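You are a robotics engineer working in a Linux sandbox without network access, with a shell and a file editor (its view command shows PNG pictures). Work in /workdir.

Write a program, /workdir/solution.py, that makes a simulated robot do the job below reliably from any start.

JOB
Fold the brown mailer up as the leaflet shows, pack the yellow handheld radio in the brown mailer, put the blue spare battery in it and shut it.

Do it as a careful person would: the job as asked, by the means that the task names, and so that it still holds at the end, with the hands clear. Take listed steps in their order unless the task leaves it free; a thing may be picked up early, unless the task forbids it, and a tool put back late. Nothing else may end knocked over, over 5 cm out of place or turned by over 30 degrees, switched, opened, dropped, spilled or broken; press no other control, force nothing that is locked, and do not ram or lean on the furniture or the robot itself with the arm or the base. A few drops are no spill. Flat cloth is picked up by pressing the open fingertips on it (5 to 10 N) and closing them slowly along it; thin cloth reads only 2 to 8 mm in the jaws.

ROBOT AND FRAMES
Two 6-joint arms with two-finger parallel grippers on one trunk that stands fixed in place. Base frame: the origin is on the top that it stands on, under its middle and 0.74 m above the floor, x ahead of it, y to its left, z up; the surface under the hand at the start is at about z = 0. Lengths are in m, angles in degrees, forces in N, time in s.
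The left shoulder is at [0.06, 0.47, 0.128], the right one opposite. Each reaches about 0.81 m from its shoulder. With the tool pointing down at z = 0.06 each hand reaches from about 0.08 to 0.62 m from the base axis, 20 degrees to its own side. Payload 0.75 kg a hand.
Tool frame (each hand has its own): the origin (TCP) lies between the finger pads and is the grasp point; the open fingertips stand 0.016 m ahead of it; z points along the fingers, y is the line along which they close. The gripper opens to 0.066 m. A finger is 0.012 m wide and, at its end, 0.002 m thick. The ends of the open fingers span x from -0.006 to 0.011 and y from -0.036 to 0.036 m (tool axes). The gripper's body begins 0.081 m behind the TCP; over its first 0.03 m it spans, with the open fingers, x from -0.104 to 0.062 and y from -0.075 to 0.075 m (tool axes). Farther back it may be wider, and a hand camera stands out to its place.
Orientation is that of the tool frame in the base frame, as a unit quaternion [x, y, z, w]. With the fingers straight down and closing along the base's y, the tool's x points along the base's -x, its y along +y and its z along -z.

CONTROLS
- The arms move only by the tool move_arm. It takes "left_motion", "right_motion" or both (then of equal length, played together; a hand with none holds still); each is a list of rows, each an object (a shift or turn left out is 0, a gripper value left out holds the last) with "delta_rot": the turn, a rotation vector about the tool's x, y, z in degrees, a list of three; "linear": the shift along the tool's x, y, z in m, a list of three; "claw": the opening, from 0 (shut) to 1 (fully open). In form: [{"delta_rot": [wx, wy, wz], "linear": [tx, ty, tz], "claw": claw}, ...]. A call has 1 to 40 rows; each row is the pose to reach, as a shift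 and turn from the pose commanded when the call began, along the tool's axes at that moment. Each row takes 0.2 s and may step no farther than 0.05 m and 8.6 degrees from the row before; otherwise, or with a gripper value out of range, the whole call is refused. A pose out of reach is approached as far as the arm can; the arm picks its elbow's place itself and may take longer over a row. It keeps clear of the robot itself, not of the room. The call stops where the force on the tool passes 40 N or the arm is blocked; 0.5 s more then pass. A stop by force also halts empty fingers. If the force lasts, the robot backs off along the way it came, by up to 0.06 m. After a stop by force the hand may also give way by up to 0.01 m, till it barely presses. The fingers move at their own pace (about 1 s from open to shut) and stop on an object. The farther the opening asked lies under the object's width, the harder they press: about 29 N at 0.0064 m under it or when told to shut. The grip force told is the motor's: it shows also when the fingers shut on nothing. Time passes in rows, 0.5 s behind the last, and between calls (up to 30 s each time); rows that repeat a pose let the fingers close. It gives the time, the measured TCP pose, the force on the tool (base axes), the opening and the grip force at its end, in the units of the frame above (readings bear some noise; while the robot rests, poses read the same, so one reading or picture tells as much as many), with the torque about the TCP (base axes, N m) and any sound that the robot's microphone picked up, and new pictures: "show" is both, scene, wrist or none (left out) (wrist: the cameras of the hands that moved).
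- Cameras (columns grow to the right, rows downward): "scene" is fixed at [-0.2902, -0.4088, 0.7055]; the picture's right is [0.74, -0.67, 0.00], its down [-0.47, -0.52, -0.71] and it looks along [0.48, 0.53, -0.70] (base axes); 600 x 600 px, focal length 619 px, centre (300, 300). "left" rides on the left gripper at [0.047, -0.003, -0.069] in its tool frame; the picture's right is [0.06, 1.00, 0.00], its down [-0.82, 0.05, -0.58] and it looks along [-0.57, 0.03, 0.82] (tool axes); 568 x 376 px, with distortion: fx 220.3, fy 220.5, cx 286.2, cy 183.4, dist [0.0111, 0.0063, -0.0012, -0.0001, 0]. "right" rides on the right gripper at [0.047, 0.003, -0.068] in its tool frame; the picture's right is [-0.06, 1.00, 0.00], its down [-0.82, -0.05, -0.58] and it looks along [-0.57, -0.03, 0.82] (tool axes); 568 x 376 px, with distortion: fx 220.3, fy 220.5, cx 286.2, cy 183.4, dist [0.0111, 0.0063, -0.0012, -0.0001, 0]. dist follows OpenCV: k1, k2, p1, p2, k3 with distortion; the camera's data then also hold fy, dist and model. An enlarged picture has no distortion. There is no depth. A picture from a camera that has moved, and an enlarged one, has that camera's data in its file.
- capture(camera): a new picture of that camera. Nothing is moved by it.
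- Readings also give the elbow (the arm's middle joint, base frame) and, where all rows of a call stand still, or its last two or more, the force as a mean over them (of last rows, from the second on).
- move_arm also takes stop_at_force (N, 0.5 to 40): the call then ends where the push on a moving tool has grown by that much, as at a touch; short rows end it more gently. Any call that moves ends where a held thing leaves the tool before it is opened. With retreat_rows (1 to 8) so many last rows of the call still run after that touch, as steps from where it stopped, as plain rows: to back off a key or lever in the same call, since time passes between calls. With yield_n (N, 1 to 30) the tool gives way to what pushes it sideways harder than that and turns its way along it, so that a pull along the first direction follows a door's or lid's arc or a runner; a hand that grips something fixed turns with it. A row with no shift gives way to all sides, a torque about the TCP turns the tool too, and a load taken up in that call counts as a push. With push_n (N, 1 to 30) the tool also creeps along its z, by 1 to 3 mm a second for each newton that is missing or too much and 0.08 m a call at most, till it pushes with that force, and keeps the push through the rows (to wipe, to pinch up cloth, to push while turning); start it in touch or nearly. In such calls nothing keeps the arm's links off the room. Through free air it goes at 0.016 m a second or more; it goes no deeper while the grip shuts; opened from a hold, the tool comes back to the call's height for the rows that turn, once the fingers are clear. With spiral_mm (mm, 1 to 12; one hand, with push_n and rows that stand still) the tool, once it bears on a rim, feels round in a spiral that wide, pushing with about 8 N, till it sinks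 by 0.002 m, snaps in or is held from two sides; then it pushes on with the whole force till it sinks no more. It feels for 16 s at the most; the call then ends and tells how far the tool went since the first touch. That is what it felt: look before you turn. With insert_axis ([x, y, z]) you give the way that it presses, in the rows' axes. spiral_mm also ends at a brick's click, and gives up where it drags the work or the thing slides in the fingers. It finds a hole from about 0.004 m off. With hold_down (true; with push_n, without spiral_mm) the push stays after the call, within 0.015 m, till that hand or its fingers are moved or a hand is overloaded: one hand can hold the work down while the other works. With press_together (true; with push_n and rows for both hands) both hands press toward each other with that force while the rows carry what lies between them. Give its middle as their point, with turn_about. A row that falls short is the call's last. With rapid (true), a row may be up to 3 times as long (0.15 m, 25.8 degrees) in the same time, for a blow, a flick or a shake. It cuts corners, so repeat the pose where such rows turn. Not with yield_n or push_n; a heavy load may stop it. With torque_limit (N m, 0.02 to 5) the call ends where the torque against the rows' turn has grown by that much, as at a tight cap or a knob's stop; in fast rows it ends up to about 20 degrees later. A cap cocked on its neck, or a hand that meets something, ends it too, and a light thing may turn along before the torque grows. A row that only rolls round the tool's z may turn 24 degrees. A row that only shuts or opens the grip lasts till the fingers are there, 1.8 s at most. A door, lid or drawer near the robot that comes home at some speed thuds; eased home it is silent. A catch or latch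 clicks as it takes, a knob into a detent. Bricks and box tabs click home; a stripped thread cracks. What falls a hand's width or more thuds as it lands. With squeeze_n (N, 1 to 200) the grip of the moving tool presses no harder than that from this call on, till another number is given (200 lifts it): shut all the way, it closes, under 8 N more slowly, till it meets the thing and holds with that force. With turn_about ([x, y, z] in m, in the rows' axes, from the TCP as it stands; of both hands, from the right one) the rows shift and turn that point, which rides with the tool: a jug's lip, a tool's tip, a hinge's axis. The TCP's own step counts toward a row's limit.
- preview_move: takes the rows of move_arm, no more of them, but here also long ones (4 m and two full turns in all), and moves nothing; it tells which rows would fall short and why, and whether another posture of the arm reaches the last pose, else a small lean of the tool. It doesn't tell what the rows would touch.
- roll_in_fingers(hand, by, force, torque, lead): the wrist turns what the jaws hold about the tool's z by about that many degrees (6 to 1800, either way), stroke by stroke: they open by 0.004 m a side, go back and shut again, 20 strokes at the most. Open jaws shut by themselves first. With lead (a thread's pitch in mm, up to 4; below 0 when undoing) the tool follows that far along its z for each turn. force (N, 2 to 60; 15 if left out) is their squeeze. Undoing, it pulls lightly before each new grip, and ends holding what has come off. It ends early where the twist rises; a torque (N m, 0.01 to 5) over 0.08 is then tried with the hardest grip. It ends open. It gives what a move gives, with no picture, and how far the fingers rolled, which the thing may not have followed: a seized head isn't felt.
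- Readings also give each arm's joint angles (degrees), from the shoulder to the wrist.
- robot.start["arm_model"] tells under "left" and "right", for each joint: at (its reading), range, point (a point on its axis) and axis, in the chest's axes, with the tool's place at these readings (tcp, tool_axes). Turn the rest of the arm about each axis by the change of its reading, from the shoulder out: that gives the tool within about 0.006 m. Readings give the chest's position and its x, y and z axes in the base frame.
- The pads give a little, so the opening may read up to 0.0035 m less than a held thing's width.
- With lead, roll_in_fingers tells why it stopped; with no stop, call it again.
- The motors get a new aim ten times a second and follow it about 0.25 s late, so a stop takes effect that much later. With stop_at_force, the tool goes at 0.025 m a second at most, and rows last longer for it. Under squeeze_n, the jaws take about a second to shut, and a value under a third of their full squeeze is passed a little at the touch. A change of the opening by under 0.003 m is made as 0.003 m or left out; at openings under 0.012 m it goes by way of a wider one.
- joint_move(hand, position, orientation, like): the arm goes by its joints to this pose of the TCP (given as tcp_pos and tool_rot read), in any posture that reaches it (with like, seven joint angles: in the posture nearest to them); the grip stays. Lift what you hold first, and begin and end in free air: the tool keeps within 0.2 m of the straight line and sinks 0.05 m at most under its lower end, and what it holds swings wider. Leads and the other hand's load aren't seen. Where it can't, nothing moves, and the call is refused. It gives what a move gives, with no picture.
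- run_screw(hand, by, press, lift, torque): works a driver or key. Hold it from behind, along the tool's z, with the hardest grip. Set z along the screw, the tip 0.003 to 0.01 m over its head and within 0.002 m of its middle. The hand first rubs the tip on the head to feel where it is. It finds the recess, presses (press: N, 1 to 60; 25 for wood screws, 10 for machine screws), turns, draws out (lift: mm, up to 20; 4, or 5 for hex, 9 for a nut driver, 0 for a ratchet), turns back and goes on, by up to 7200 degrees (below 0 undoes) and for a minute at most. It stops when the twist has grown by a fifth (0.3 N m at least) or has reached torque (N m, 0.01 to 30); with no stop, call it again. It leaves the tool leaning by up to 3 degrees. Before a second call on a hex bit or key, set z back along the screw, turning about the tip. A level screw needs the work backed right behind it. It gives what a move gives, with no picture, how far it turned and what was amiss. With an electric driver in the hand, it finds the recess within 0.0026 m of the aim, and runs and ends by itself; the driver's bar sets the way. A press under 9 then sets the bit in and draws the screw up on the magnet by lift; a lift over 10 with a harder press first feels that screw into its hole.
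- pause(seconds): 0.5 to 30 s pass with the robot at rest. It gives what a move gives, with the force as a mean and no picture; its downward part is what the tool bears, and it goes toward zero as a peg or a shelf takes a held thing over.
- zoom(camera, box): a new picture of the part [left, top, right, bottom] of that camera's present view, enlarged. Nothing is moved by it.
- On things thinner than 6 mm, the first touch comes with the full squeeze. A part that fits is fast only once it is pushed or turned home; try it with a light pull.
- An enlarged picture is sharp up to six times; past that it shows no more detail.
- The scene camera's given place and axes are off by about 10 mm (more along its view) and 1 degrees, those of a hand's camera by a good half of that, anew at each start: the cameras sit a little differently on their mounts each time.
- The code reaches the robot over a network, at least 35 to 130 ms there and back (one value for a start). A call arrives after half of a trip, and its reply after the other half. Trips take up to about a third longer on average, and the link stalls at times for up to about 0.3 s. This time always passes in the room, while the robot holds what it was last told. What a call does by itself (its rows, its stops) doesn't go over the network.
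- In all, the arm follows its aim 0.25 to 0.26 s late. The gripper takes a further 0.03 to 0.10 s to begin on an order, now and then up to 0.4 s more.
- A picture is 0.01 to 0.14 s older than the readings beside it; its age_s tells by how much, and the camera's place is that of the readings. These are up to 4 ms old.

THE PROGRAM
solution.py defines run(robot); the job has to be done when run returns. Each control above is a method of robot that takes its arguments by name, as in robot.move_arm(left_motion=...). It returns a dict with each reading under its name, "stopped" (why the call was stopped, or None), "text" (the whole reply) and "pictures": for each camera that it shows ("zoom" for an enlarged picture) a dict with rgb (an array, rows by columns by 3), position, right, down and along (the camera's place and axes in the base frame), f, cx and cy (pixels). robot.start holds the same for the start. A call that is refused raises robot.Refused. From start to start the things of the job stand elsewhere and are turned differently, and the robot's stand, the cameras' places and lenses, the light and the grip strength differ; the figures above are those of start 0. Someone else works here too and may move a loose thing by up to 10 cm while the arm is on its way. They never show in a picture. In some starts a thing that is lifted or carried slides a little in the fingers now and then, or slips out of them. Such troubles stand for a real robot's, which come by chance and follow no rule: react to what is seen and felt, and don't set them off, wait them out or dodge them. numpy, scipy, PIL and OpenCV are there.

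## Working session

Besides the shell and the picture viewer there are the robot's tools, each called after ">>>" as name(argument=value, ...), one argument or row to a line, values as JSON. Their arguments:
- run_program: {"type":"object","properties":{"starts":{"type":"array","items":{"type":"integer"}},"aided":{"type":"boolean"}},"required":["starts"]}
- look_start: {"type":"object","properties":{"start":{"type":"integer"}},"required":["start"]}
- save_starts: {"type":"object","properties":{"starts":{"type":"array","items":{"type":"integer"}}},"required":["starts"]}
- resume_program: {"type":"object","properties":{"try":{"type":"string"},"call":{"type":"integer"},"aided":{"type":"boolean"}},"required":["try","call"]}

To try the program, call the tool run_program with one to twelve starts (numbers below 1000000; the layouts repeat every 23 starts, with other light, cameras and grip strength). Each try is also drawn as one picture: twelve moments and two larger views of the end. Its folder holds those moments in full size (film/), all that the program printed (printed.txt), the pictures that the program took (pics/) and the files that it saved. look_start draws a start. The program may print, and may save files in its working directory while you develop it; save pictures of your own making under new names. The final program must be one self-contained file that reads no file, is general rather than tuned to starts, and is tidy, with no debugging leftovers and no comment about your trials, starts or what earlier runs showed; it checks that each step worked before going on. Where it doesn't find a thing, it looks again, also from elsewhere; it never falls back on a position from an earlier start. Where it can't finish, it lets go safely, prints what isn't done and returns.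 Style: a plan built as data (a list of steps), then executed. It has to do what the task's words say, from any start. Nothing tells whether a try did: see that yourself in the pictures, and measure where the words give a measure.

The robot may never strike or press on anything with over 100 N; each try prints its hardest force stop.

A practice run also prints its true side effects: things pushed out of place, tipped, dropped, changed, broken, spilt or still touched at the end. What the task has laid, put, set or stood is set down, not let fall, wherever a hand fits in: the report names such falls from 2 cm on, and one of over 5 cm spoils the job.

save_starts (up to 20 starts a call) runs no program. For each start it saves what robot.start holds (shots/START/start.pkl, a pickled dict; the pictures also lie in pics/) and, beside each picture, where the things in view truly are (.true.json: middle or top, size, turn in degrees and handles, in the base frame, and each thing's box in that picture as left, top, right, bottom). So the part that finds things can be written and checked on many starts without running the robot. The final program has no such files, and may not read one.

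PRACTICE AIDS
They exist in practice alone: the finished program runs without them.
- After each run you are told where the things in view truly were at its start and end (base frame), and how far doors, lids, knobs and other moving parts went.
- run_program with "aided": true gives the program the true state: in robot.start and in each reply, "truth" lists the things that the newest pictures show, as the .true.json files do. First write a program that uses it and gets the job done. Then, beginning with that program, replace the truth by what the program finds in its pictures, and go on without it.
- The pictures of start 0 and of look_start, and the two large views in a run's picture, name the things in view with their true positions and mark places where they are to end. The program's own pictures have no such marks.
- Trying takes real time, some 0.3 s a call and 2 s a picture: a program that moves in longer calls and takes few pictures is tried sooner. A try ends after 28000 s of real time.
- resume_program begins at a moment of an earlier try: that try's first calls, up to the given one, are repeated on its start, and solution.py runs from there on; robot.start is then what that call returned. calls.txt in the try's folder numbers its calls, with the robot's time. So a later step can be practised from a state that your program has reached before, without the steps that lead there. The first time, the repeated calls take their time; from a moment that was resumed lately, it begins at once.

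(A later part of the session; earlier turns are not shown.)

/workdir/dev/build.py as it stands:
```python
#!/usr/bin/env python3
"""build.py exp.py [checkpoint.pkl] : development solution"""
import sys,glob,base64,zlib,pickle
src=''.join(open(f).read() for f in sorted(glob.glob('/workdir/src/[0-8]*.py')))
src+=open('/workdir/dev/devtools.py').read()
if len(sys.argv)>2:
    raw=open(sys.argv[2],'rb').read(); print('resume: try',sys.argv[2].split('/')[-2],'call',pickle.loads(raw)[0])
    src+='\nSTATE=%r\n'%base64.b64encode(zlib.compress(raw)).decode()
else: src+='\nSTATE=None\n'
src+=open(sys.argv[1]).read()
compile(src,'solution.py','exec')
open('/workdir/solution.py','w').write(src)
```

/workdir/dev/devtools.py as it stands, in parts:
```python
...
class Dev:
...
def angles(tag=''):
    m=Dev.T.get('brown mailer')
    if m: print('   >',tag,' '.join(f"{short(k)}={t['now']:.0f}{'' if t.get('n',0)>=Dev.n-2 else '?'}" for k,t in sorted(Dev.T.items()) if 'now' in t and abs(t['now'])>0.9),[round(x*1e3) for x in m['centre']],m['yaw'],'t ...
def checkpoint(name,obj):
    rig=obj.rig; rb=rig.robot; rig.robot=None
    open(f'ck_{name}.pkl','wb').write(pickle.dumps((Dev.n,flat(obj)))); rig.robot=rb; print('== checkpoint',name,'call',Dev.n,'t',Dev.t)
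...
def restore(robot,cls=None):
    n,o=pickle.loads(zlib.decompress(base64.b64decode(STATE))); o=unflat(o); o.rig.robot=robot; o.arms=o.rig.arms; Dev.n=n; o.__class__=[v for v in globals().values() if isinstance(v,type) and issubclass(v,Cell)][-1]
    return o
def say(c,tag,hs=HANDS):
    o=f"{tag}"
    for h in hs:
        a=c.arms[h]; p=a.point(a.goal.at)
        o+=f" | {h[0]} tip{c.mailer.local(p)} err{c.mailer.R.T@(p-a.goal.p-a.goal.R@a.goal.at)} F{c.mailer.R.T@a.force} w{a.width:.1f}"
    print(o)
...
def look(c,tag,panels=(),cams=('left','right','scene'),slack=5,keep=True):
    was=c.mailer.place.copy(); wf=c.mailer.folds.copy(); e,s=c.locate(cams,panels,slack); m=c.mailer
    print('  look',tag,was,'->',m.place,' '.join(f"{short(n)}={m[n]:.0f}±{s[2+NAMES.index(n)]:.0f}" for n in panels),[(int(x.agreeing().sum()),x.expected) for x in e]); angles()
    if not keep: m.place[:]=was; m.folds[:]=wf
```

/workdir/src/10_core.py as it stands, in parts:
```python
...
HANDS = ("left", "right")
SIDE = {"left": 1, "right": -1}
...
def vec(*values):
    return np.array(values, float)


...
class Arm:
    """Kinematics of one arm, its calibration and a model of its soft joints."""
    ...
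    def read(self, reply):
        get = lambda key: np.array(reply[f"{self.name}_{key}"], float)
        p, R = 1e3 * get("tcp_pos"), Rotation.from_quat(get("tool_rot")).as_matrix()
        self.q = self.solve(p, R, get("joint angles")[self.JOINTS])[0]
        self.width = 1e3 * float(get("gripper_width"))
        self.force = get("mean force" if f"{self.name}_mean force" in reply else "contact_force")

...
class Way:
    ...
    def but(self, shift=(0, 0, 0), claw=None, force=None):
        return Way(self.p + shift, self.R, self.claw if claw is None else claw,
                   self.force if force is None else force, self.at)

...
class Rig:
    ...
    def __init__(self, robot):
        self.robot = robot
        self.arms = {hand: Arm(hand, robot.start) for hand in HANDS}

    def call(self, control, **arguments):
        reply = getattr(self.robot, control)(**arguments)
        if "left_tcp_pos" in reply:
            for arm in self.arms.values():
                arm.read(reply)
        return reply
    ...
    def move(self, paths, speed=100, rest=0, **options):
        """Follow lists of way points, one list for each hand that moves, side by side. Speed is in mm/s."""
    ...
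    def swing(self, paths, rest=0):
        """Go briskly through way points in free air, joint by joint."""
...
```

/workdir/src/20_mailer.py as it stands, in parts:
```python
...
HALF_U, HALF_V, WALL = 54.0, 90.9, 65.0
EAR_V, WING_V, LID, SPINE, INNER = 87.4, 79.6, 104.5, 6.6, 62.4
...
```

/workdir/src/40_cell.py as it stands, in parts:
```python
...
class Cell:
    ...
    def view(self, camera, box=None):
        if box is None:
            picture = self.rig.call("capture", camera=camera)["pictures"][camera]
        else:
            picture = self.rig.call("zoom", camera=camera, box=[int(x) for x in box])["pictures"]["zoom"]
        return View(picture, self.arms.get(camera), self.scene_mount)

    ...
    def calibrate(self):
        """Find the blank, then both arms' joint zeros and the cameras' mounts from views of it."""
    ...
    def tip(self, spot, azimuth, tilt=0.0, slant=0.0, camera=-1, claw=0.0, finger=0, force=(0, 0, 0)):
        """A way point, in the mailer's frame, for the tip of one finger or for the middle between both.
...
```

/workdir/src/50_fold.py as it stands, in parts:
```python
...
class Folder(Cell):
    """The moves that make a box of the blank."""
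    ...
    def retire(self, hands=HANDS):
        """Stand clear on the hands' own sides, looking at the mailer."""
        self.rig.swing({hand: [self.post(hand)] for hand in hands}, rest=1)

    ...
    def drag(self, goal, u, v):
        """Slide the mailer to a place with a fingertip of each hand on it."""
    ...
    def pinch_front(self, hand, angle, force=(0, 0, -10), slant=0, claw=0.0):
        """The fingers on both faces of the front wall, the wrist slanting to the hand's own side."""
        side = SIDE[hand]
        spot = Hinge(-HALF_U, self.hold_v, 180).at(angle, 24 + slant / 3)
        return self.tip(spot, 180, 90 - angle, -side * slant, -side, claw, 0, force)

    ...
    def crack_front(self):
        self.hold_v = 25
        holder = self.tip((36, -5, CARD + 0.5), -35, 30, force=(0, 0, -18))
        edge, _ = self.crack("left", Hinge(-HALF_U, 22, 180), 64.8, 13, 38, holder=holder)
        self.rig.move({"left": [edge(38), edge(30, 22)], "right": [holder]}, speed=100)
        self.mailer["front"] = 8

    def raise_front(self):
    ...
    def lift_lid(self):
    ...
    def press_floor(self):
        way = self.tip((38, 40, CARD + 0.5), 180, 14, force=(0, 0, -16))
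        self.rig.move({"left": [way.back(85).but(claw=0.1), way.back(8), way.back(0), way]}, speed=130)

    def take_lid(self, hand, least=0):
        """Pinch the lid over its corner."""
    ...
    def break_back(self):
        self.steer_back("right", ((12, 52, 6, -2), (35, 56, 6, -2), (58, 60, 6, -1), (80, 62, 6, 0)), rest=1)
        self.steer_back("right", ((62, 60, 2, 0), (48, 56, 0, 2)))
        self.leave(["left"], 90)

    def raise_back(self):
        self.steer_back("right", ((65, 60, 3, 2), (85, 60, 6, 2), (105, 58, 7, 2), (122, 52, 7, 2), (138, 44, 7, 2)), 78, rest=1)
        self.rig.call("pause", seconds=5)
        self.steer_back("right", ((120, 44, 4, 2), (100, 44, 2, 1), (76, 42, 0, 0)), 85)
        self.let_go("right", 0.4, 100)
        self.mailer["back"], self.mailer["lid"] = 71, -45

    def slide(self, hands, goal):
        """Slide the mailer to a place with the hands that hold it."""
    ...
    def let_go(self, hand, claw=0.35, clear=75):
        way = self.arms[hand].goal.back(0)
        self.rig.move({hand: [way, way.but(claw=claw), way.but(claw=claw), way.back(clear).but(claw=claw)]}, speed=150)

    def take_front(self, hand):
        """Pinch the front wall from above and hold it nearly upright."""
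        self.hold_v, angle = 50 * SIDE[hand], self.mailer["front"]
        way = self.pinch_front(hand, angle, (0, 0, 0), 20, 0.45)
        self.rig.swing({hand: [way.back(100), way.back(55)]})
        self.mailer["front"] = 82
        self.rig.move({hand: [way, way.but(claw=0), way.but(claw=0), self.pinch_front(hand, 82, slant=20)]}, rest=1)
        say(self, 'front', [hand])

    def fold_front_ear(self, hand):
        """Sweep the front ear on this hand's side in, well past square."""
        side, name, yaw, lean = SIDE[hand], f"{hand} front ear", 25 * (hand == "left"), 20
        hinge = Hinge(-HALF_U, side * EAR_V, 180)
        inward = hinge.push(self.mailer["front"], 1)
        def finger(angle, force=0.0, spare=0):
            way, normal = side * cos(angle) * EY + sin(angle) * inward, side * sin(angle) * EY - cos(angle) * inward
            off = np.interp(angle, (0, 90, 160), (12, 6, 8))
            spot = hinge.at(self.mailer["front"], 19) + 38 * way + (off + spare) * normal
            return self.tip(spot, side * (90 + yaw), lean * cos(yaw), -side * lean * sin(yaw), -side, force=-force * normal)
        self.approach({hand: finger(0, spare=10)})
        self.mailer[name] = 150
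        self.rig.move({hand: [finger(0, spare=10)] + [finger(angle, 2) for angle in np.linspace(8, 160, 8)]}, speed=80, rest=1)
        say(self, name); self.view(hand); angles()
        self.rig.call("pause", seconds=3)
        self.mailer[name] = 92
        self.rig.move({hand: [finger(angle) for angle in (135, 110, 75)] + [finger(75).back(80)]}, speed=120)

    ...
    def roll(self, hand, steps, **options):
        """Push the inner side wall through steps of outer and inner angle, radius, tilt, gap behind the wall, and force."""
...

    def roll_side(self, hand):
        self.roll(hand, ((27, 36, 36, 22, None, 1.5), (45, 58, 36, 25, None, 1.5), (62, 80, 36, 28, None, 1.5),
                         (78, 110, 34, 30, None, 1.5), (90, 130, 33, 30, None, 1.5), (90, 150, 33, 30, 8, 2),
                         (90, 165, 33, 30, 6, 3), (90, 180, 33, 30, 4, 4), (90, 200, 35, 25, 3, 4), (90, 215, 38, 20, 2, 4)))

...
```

```bash
cd /workdir && cat runs/029_start14/printed.txt | cut -c1-200; cat runs/031_start14/printed.txt | cut -c1-200 | head -30; cat runs/032_start14/printed.txt | cut -c1-200 | head -44
```

```text
edge | l tip[-44.3  25.5  21.8] err[-1.5  0.5 -0.9] F[-1.1 -1.   6.8] w2.0 | r tip[279.2 -27.1   0.3] err[-3.3 -2.1 -0.4] F[ 9.4 -7.1  5.4] w65.9
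lifted | r tip[272.7 -28.3  38.7] err[-3.7 -3.3 -6.8] F[ 6.6 -2.3 -1.9] w65.9
   >  back=5 front=120 lid=6 Rfe=-1 tuck=2 [154, 151, 2] -133.0 tilt 0
up | l tip[-54.9  26.3  24.1] err[-5.1  1.3 -1.1] F[-0.5 -0.9  9. ] w2.0 | r tip[120.2 -25.1 167.5] err[ 0.2 -0.1  5. ] F[ 2.8 -4.   5.6] w65.9
   >  front=103 lid=84 Rfe=-1 tuck=8 [153, 152, 2] -132.0 tilt 0
  look lid [165. 180. -15.] -> [164.6 180.2 -15.6] back=0±0 lid=36±1 tuck=-2±1 [(100, 211), (294, 404)]
   >  front=84 Lfe=-1 lid=37 Rfe=-1? [167, 182, 2] -105.0 tilt 0
pinched | r tip[157.9 -43.   46.6] err[-1.  -1.  -2.9] F[ 3.1  3.5 -0.4] w2.0
   >  front=84 Lfe=-1 lid=48 Rfe=-1? tuck=1 [167, 182, 2] -105.0 tilt 0
== checkpoint lid call 72 t 124.2
steered | l tip[36.5 42.1  4.1] err[-1.5  1.8  0.6] F[-3.5  1.5 25.7] w0.0 | r tip[ 94.  -42.5 120.6] err[-0.4 -0.5  0.4] F[7.9 1.2 1.2] w2.7
   >  back=74 front=84 Lfe=-1 lid=-7 Rfe=-1? tuck=1 [168, 182, 2] -105.0 tilt 0
steered | l tip[36.5 42.1  4.1] err[-1.5  1.8  0.6] F[-5.   1.2 26.4] w0.0 | r tip[130.3 -42.1 100.6] err[-1.9 -0.1 -0.6] F[ 0.2 -3.9 -0.4] w2.0
   >  back=48 front=84 Lfe=-1 lid=10 Rfe=-1? tuck=1 [168, 182, 2] -105.0 tilt 0
front | l tip[-57.7  51.2  29.9] err[-2.1  1.2 -2.2] F[-4.8  4.3 10.6] w2.0
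steered | l tip[-61.5  52.3  29.7] err[-1.2  2.3 -1.8] F[-1.5 -0.1 10.4] w2.0 | r tip[ 11.3 -42.2 106.1] err[-7.3 -0.2  0.4] F[ 2.3  1.3 10.3] w2.0
   >  back=137 front=79 Lbe=-2 Lfe=-1 lid=-56 Rbe=-2 Rfe=-1 tuck=1 [165, 184, 2] -106.0 tilt 0
steered | l tip[-58.   51.4  29.7] err[-1.3  1.4 -2.3] F[-6.2  7.  14.5] w2.0 | r tip[113.7 -43.5 103.4] err[ 0.8 -1.5 -4. ] F[ 1.1 -5.5  9.7] w2.3
   >  back=74 front=86 Lbe=-1 Lfe=-1? lid=-34 Rbe=-1 Rfe=-1 tuck=1 [165, 183, 2] -106.0 tilt 0
== checkpoint back call 85 t 149.1
left back ear | l tip[33.3 63.2 25.6] err[ 1.5  7.4 -3.1] F[-4.5 12.6  1.8] w0.0 | r tip[120.3 -50.3  90.2] err[  7.4  -8.3 -17.2] F[ 2.9 -5.4  3.4] w2.7
   >  back=65 front=84 Lbe=101 Lfe=-1? Louter=3 lid=5 Rfe=-1? tuck=1 [174, 104, 39] -81.0 tilt 31
== checkpoint ear1 call 91 t 164.6
front | l tip[-58.6  58.7  22.6] err[-3.   8.7 -9.5] F[-1.9  2.8 -0.9] w0.0
steered | l tip[-58.6  58.5  22.8] err[-3.   8.5 -9.4] F[-2.5  2.7 -0.5] w0.0 | r tip[104.9 -39.6 112.2] err[-3.   2.4 -1.2] F[ 6.8  8.5 -0.3] w2.0
   >  back=54 front=82 Lbe=57 Louter=3 Ltop=1 lid=-3 Rfe=-1? tuck=1 [176, 120, 11] -84.0 tilt 4
   !! 97 ['stopped in row 11 (right hand): the force on the tool passed its limit at 40 N (the readings are from after the stop); the commanded pose is now the measured one']
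Traceback (most recent call last):
  File "solution.py", line 986, in run
    c.take_front('left'); c.steer_back('right',((76,52,0,0),)); c.let_go('right',.4,100); c.fold_ear('right','front')
                                                                                          ~~~~~~~~~~^^^^^^^^^^^^^^^^^
  File "solution.py", line 875, in fold_ear
    self.approach({hand: finger(0, spare=10)})
    ~~~~~~~~~~~~~^^^^^^^^^^^^^^^^^^^^^^^^^^^^^
  File "solution.py", line 698, in approach
    self.rig.swing({hand: [way.back(clear), way.back(12)] for hand, way in ways.items()})
    ~~~~~~~~~~~~~~^^^^^^^^^^^^^^^^^^^^^^^^^^^^^^^^^^^^^^^^^^^^^^^^^^^^^^^^^^^^^^^^^^^^^^^
  File "solution.py", line 258, in swing
    self.play({hand: rows + rows[-1:] * (count - len(rows)) for hand, rows in aims.items()}, rapid=True)
    ~~~~~~~~~^^^^^^^^^^^^^^^^^^^^^^^^^^^^^^^^^^^^^^^^^^^^^^^^^^^^^^^^^^^^^^^^^^^^^^^^^^^^^^^^^^^^^^^^^^^
  File "solution.py", line 290, in play
    raise Failed(f"a move was stopped: {stopped}")
<run_path>.Failed: a move was stopped: stopped in row 11 (right hand): the force on the tool passed its limit at 40 N (the readings are from after the stop); the commanded pose is now the measured one
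steered | l tip[36.6 42.1  4.3] err[-1.4  1.8  0.8] F[-4.7  2.1 25.7] w0.0 | r tip[ 93.9 -42.2 120.6] err[-0.5 -0.2  0.3] F[ 7.6  0.9 -0.3] w2.7
   >  back=75 front=84 Lfe=-1 lid=-7 tuck=1 [168, 182, 2] -105.0 tilt 0
steered | l tip[36.6 41.9  4.3] err[-1.4  1.6  0.8] F[-4.3  1.3 25.6] w0.0 | r tip[130.5 -42.4 100.4] err[-1.7 -0.4 -0.8] F[-1.2 -4.8  0.7] w2.0
   >  back=47 front=84 Lfe=-1 lid=10 tuck=1 [168, 182, 2] -105.0 tilt 0
front | l tip[-58.2  50.5  30.1] err[-2.5  0.5 -2.1] F[-4.5  0.5  9.8] w2.0
steered | l tip[-62.5  52.4  29.5] err[-2.2  2.4 -2. ] F[-0.5 -0.5 11. ] w2.0 | r tip[ 44.2 -42.1  87.7] err[-6.1 -0.1 -0.4] F[ 2.4 -0.5  9.2] w2.0
   >  back=138 front=79 Lbe=-3 Lfe=-1 lid=-94 Rbe=-3 Rfe=-1 tuck=1 [164, 185, 2] -106.0 tilt 0
steered | l tip[-58.2  50.8  30. ] err[-1.5  0.8 -2.1] F[-5.6  5.1 15.9] w2.0 | r tip[109.  -43.6 108. ] err[-6.8 -1.6  1.9] F[-4.2 -6.3 -0.3] w2.0
   >  back=76 front=87 Lbe=-1 Lfe=-1? lid=-35 Rbe=-1 Rfe=-1 tuck=1 [165, 183, 3] -106.0 tilt 1
  look back [215. 138.   0.] -> [214.2 139.4  -0.2] front=84±0 back=70±1 lid=-46±1 tuck=-1±2 [(146, 451), (245, 421)]
   >  back=72 front=85 Lbe=-1 Lfe=-1? lid=-47? Rbe=-1 Rfe=-1 tuck=1? [217, 142, 2] -90.0 tilt 0
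== checkpoint back call 89 t 152.7
right back ear | r tip[  40.8 -121.3   22.3] err[ 2.7 -2.2 -2.9] F[ 2.2 -2.7 -3.8] w0.0
   >  back=96 front=90 Lbe=-1 Lfe=-1? Louter=1 lid=-48 Rbe=23 Rfe=-1 tuck=1? [217, 141, 6] -90.0 tilt 5
right back ear | l tip[-50.8  51.8  30.4] err[ 5.3  3.4 -1.7] F[-0.  12.1 18.9] w4.3 | r tip[ 79.3 -76.8  24.9] err[ 41.4 -20.5  -0.5] F[  1.1 -17.8   2.2] w0.0
   >  back=99 front=87 Lbe=-1 Lfe=-1? Louter=3 lid=-50 Rbe=42 Rfe=-1 Rinner=2 Rwing=4 Router=-6 Rtop=2 tuck=1? [233, 156, 5] -77.0 tilt 2
right front ear | r tip[ -32.4 -117.7   23.4] err[0.7 1.4 2.4] F[-2.9 -4.7  0.4] w0.0
   >  back=72 front=86 Lbe=-1 Lfe=-1 lid=-50? Rbe=21 Rfe=51 Rinner=1 Rwing=-1 Rtop=1 tuck=1? [217, 142, 2] -89.0 tilt 0
right front ear | l tip[-57.3  48.7  29.3] err[-1.2  0.3 -2.7] F[-2.2  4.3  9.2] w2.0 | r tip[-36.4 -55.1  24.3] err[-3.6  1.2  3.3] F[-0.6 -6.7  0.2] w0.0
   >  back=72 front=85 Lbe=-1 Lfe=-1 lid=-50? Rbe=21 Rfe=169 Rinner=1 Rwing=-1? Rtop=1 tuck=1? [217, 142, 2] -89.0 tilt 0
  look ears [214.2 139.4  -0.2] -> [214.2 139.7   0.7] front=82±0 back=71±0 lid=-52±0 [(260, 401), (268, 440), (258, 430)]
   >  back=72? front=84? Lbe=-1 Lfe=-1 lid=-50? Rbe=21 Rfe=98 Rinner=1 Rwing=-1 Rtop=1 tuck=1? [217, 141, 2] -89.0 tilt 0
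front | r tip[-56.4 -49.5  35. ] err[-0.8  0.5  2.9] F[-2.5 -8.5 14.5] w2.0
== checkpoint ear2 call 110 t 190.4
left back ear | l tip[ 38.1 119.3  24.5] err[ 0.5  0.2 -0.4] F[ 5.4  2.  -0.7] w0.0
   >  back=85 front=91 Lbe=38 Lfe=-1 lid=-53? Rbe=21 Rfe=98 Rinner=1? Rwing=-1? Router=1 Rtop=1 tuck=1? [231, 137, 7] -104.0 tilt 5
left back ear | l tip[39.  58.  25.3] err[1.5 1.7 0.3] F[-3.2  3.1  0.6] w0.0 | r tip[-54.2 -49.3  34.7] err[1.4 0.7 2.6] F[ 1.  -3.7 14.9] w2.0
   >  back=68 front=86 Lbe=148 Lfe=-1 lid=-53 Rbe=21 Rfe=98 Rinner=1? Rwing=-1? Rtop=1 tuck=1? [231, 137, 2] -104.0 tilt 0
left front ear | l tip[-29.9 118.9  19.9] err[ 2.1 -0.3  0.2] F[-2.6  3.5  0. ] w0.0
   >  back=66 front=86 Lbe=86 Lfe=48 lid=-53? Rbe=21 Rfe=98 Rinner=1 Rwing=-1? Rtop=1 tuck=1? [232, 137, 2] -105.0 tilt 0
right front ear | l tip[-55.8  49.4  29.8] err[ 0.3  0.9 -2.3] F[-1.6  4.  10.8] w2.0 | r tip[-36.5 -54.6  24.7] err[-0.8 -0.1  2. ] F[ 0.1 -8.1  0.6] w0.0
   >  back=72 front=84 Lbe=-1 Lfe=-1 Rbe=-1 Rfe=169 [219, 141, 2] -89.0 tilt 0
ear | r tip[  65.6 -121.    34.1] err[0.1 0.4 0.6] F[-1.2 -3.9  1.1] w6.2
   >  back=71 front=86 Lbe=-1 Lfe=-1 lid=-48 Rbe=-1 Rfe=98 [220, 129, 2] -104.0 tilt 0
ear90 | r tip[ 26.8 -88.7  40.6] err[ 3.1 -1.3  1.7] F[-1.3 -8.2 -1.2] w5.5
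   >  back=73 front=87 Lbe=-1 Lfe=-1? lid=-50 Rbe=90 Rfe=98 [220, 129, 2] -105.0 tilt 1
ear158 | l tip[-56.5  48.9  29.8] err[-0.5  0.5 -2.2] F[-2.3  3.4 11.5] w2.0 | r tip[ 38.  -62.1  34.1] err[-6.3 -6.2 -2.4] F[ -1.6 -17.8  -1.3] w4.3
   >  back=77 front=85 Lbe=-1 Lfe=-1? lid=-50 Rbe=147 Rfe=98 [221, 128, 2] -106.0 tilt 0
  look ears [220. 128. -15.] -> [220.  127.  -15.1] front=82±0 back=72±0 lid=-48±0 [(208, 332), (293, 416), (283, 442)]
   >  back=73? front=84? Lbe=-1 Lfe=-1 lid=-50 Rbe=85 Rfe=98 tuck=1? [223, 129, 2] -105.0 tilt 0
front | r tip[-58.1 -49.   34.5] err[0.1 1.  2.7] F[ 0.1 -4.4 13.2] w2.0
== checkpoint ear2 call 112 t 201.2
left front ear | l tip[-33.5  56.2  22.3] err[ 2.9  1.8 -0.9] F[5.5 1.4 2.8] w0.0 | r tip[-59.3 -49.   34.2] err[-1.1  1.   2.3] F[-0.8 -3.1 12.3] w2.0
   >  back=72 front=79 Lbe=-1 Lfe=151 lid=-50? Rbe=85 Rfe=98 tuck=1? [225, 129, 2] -105.0 tilt 0
ear | l tip[ 65.3 120.4  31.6] err[ 0.6 -1.  -2.2] F[ 1.  -0.1  1.6] w6.2
   >  back=72 front=81 Lbe=-1 Lfe=87 lid=-50? Rbe=85 Rfe=98 tuck=1? [225, 129, 2] -105.0 tilt 0
ear90 | l tip[25.  89.7 38.8] err[ 1.3  2.3 -0.1] F[-3.   3.8 -0.5] w6.6
   >  back=75 front=83 Lbe=84 Lfe=87 lid=-50? Rbe=85 Rfe=98 tuck=1? [224, 129, 3] -105.0 tilt 2
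ear158 | l tip[39.2 59.7 33.9] err[-5.1  3.8 -2.6] F[-5.3  7.2 -0.4] w3.9 | r tip[-57.1 -48.5  34.3] err[1.2 1.5 2.5] F[ 0.1 -2.4 12.2] w2.3
   >  back=76 front=82 Lbe=146 Lfe=87 lid=-50 Rbe=85 Rfe=98 tuck=1? [225, 132, 3] -103.0 tilt 1
== checkpoint ear4 call 126 t 233.7
upright | l tip[24.  88.5 22.4] err[ 0.8  1.1 -2. ] F[ 5.8 -3.2  4.3] w2.0
   >  back=85 front=81 Lbe=89 Lfe=87 lid=-50? Rbe=85 Rfe=98 tuck=1? [227, 129, 2] -104.0 tilt 0
== checkpoint up call 131 t 243.3
edge | l tip[20.3 90.  21.7] err[-2.9  2.6 -2.7] F[1.1 1.  3.2] w2.0 | r tip[  -1.  -223.4    2. ] err[-1.   2.5  1.3] F[-0.8 -8.3  0.7] w65.9
lifted | r tip[  -1.3 -218.    37. ] err[-1.3  3.  -0.6] F[ 0.1 -2.6 -3.8] w65.9
   >  back=86 front=81 Lbe=89 Lfe=87 lid=-50? Rbe=85 Rfe=98 Rinner=6 Router=10 Rtop=7 tuck=1? [225, 143, 2] -99.0 tilt 0
up | l tip[20.  89.7 21.6] err[-3.2  2.3 -2.8] F[1.  1.1 4. ] w2.0 | r tip[   0.8 -123.6  125. ] err[ 0.8 -1.9 -2.8] F[-1.  -8.  -2.2] w65.9
   >  back=86 front=81 Lbe=89 Lfe=87 lid=-50 Rbe=85 Rfe=98 Rinner=6 Router=10 Rtop=7 tuck=1? [225, 143, 2] -99.0 tilt 0
roll 215 | r tip[  2.8 -57.5  43.8] err[ 2.8 -5.  -6. ] F[-0.4 -5.7  0.1] w44.1
   >  back=86 front=81 Lbe=89 Lfe=87 lid=-50 Rbe=85 Rfe=98 tuck=1? [224, 142, 2] -99.0 tilt 0
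== checkpoint roll call 141 t 262.0
roll 245 | r tip[  1.2 -65.9  30.1] err[ 1.2 -1.9  0.1] F[-1.1 -6.5  0.3] w29.3
   >  back=86 front=81 Lbe=89 Lfe=87 lid=-50? Rbe=85 Rfe=98 tuck=1? [224, 142, 2] -99.0 tilt 0
roll 270 | r tip[  1.5 -81.3  25.5] err[1.5 0.5 4. ] F[-1.4 -7.9 -0.2] w10.1
   >  back=86 front=81 Lbe=89 Lfe=87 lid=-50? Rbe=86 Rfe=97 tuck=1? [224, 142, 2] -99.0 tilt 0
shut | l tip[19.8 89.5 21.4] err[-3.4  2.1 -3. ] F[1.3 0.6 4.2] w2.0 | r tip[  1.4 -81.2  25.8] err[1.4 0.6 4.3] F[-0.5 -8.  -0.1] w2.0
   >  back=86 front=80 Lbe=89 Lfe=87 lid=-50? Rbe=88 Rfe=93 tuck=1? [224, 142, 2] -99.0 tilt 0
```

```bash
cd /workdir && python3 - <<'E'
import re
p='src/10_core.py'; s=open(p).read()
s=s.replace('''        self.arms = {hand: Arm(hand, robot.start) for hand in HANDS}

    def call(self, control, **arguments):
        reply = getattr(self.robot, control)(**arguments)
''','''        self.arms = {hand: Arm(hand, robot.start) for hand in HANDS}
        self.clicks = 0

    def call(self, control, **arguments):
        reply = getattr(self.robot, control)(**arguments)
        self.clicks += sum(line.count("click") for line in reply["text"].splitlines() if line.startswith("heard"))
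''')
open(p,'w').write(s)
p='src/50_fold.py'; s=open(p).read()
s=s.replace('-35, 30, force=(0, 0, -18))','-35, 30, force=(0, 0, -14))')
s=s.replace('(138, 44, 7, 2)), 78, rest=1)','(138, 44, 7, 2)), 87, rest=1)').replace('(76, 42, 0, 0)), 85)','(76, 42, 0, 0)), 87)')
s=s.replace('''        self.mailer["front"] = 82
        self.rig.move({hand: [way, way.but(claw=0), way.but(claw=0), self.pinch_front(hand, 82, slant=20)]}, rest=1)''','''        self.mailer["front"] = 86
        self.rig.move({hand: [way, way.but(claw=0), way.but(claw=0), self.pinch_front(hand, 86, slant=20)]}, rest=1)''')
s=s.replace('np.linspace(8, 160, 8)','np.linspace(8, 156, 8)')
i=s.index('    def roll_side(self, hand):')
s=s[:i]+'''    def roll_up(self, hand):
        self.roll(hand, ((30, 42, 36, 22, None, 1.5), (45, 62, 36, 25, None, 1.5), (62, 86, 36, 28, None, 1.5),
                         (78, 110, 34, 30, None, 1.5), (90, 130, 33, 30, None, 1.5)))

    def roll_over(self, hand):
        self.roll(hand, ((90, 150, 33, 30, 8, 2), (90, 165, 33, 30, 6, 3), (90, 180, 33, 30, 4, 4), (90, 200, 35, 25, 3, 4),
                         (90, 215, 38, 20, 2, 4), (90, 230, 41, 14, 2, 3), (90, 245, 42, 8, 2, 2), (90, 258, 42, 3, 1, 1.5)))

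    def pinch_side(self, hand, height, claw=0.0, force=(0, 0, 0)):
        side = SIDE[hand]
        return self.tip((0, side * (HALF_V - SPINE / 2), height), side * 90, 0, 0, -side, claw, 0, force)

    def lock_side(self, hand):
        """Press the doubled wall together and stroke its inner layer down till the tabs click into the floor."""
        side, rig = SIDE[hand], self.rig
        rig.clicks = 0
        for squeeze in (8, 12, 6):
            rig.move({hand: [self.pinch_side(hand, 30, 0.22), self.pinch_side(hand, 38, 0.22)]}, speed=50)
            rig.move({hand: [self.pinch_side(hand, 38)]}, rest=3, squeeze_n=squeeze)
            say(self, 'shut'); self.view(hand); angles()
            rig.move({hand: [self.pinch_side(hand, z, 0, (0, side * 3, -1.5 * squeeze)) for z in (38, 22)]}, speed=30, rest=2)
            say(self, 'stroked'); self.view(hand); angles()
            if rig.clicks:
                break
        rig.move({hand: [self.pinch_side(hand, 30, 0.22)]}, squeeze_n=200)
'''
open(p,'w').write(s)
p='dev/devtools.py'; s=open(p).read()
s=s.replace("o.arms=o.rig.arms; Dev.n=n;","o.arms=o.rig.arms; o.rig.__dict__.setdefault('clicks',0); Dev.n=n;")
open(p,'w').write(s)
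E
cat > dev/e20.py <<'E'
def run(robot):
    t0=time.time()
    c=Folder(robot); c.calibrate(); print('wall',time.time()-t0); checkpoint('calib',c)
    c.drag(vec(155,145,-42),85,100); c.retire(); look(c,'dragged',slack=10); checkpoint('drag',c)
    c.crack_front(); look(c,'cracked',['front'],('left',))
    c.raise_front(); c.mailer['front']=118; c.rig.move({'left':[c.pinch_front('left',118)]}); c.slide(['left'],vec(155,145,-42)); checkpoint('front',c)
    c.lift_lid(); c.slide(['left'],vec(165,180,-15)); c.mailer['front']=84; c.rig.move({'left':[c.pinch_front('left',84)]}); c.let_go('left')
    c.press_floor(); c.take_lid('right'); checkpoint('lid',c)
    c.break_back(); c.take_front('left'); c.raise_back(); c.rig.swing({'right':[c.tip((130,-220,170),0,10,-25)]})
    c.slide(['left'],vec(215,138,0)); look(c,'back',['front','back','lid','tuck'],('right','scene'),3); checkpoint('back',c)
    print('wall',time.time()-t0,time.strftime('%X',time.localtime(t0)),time.strftime('%X'))
E
python3 dev/build.py dev/e20.py
```

```text
(no output)
```

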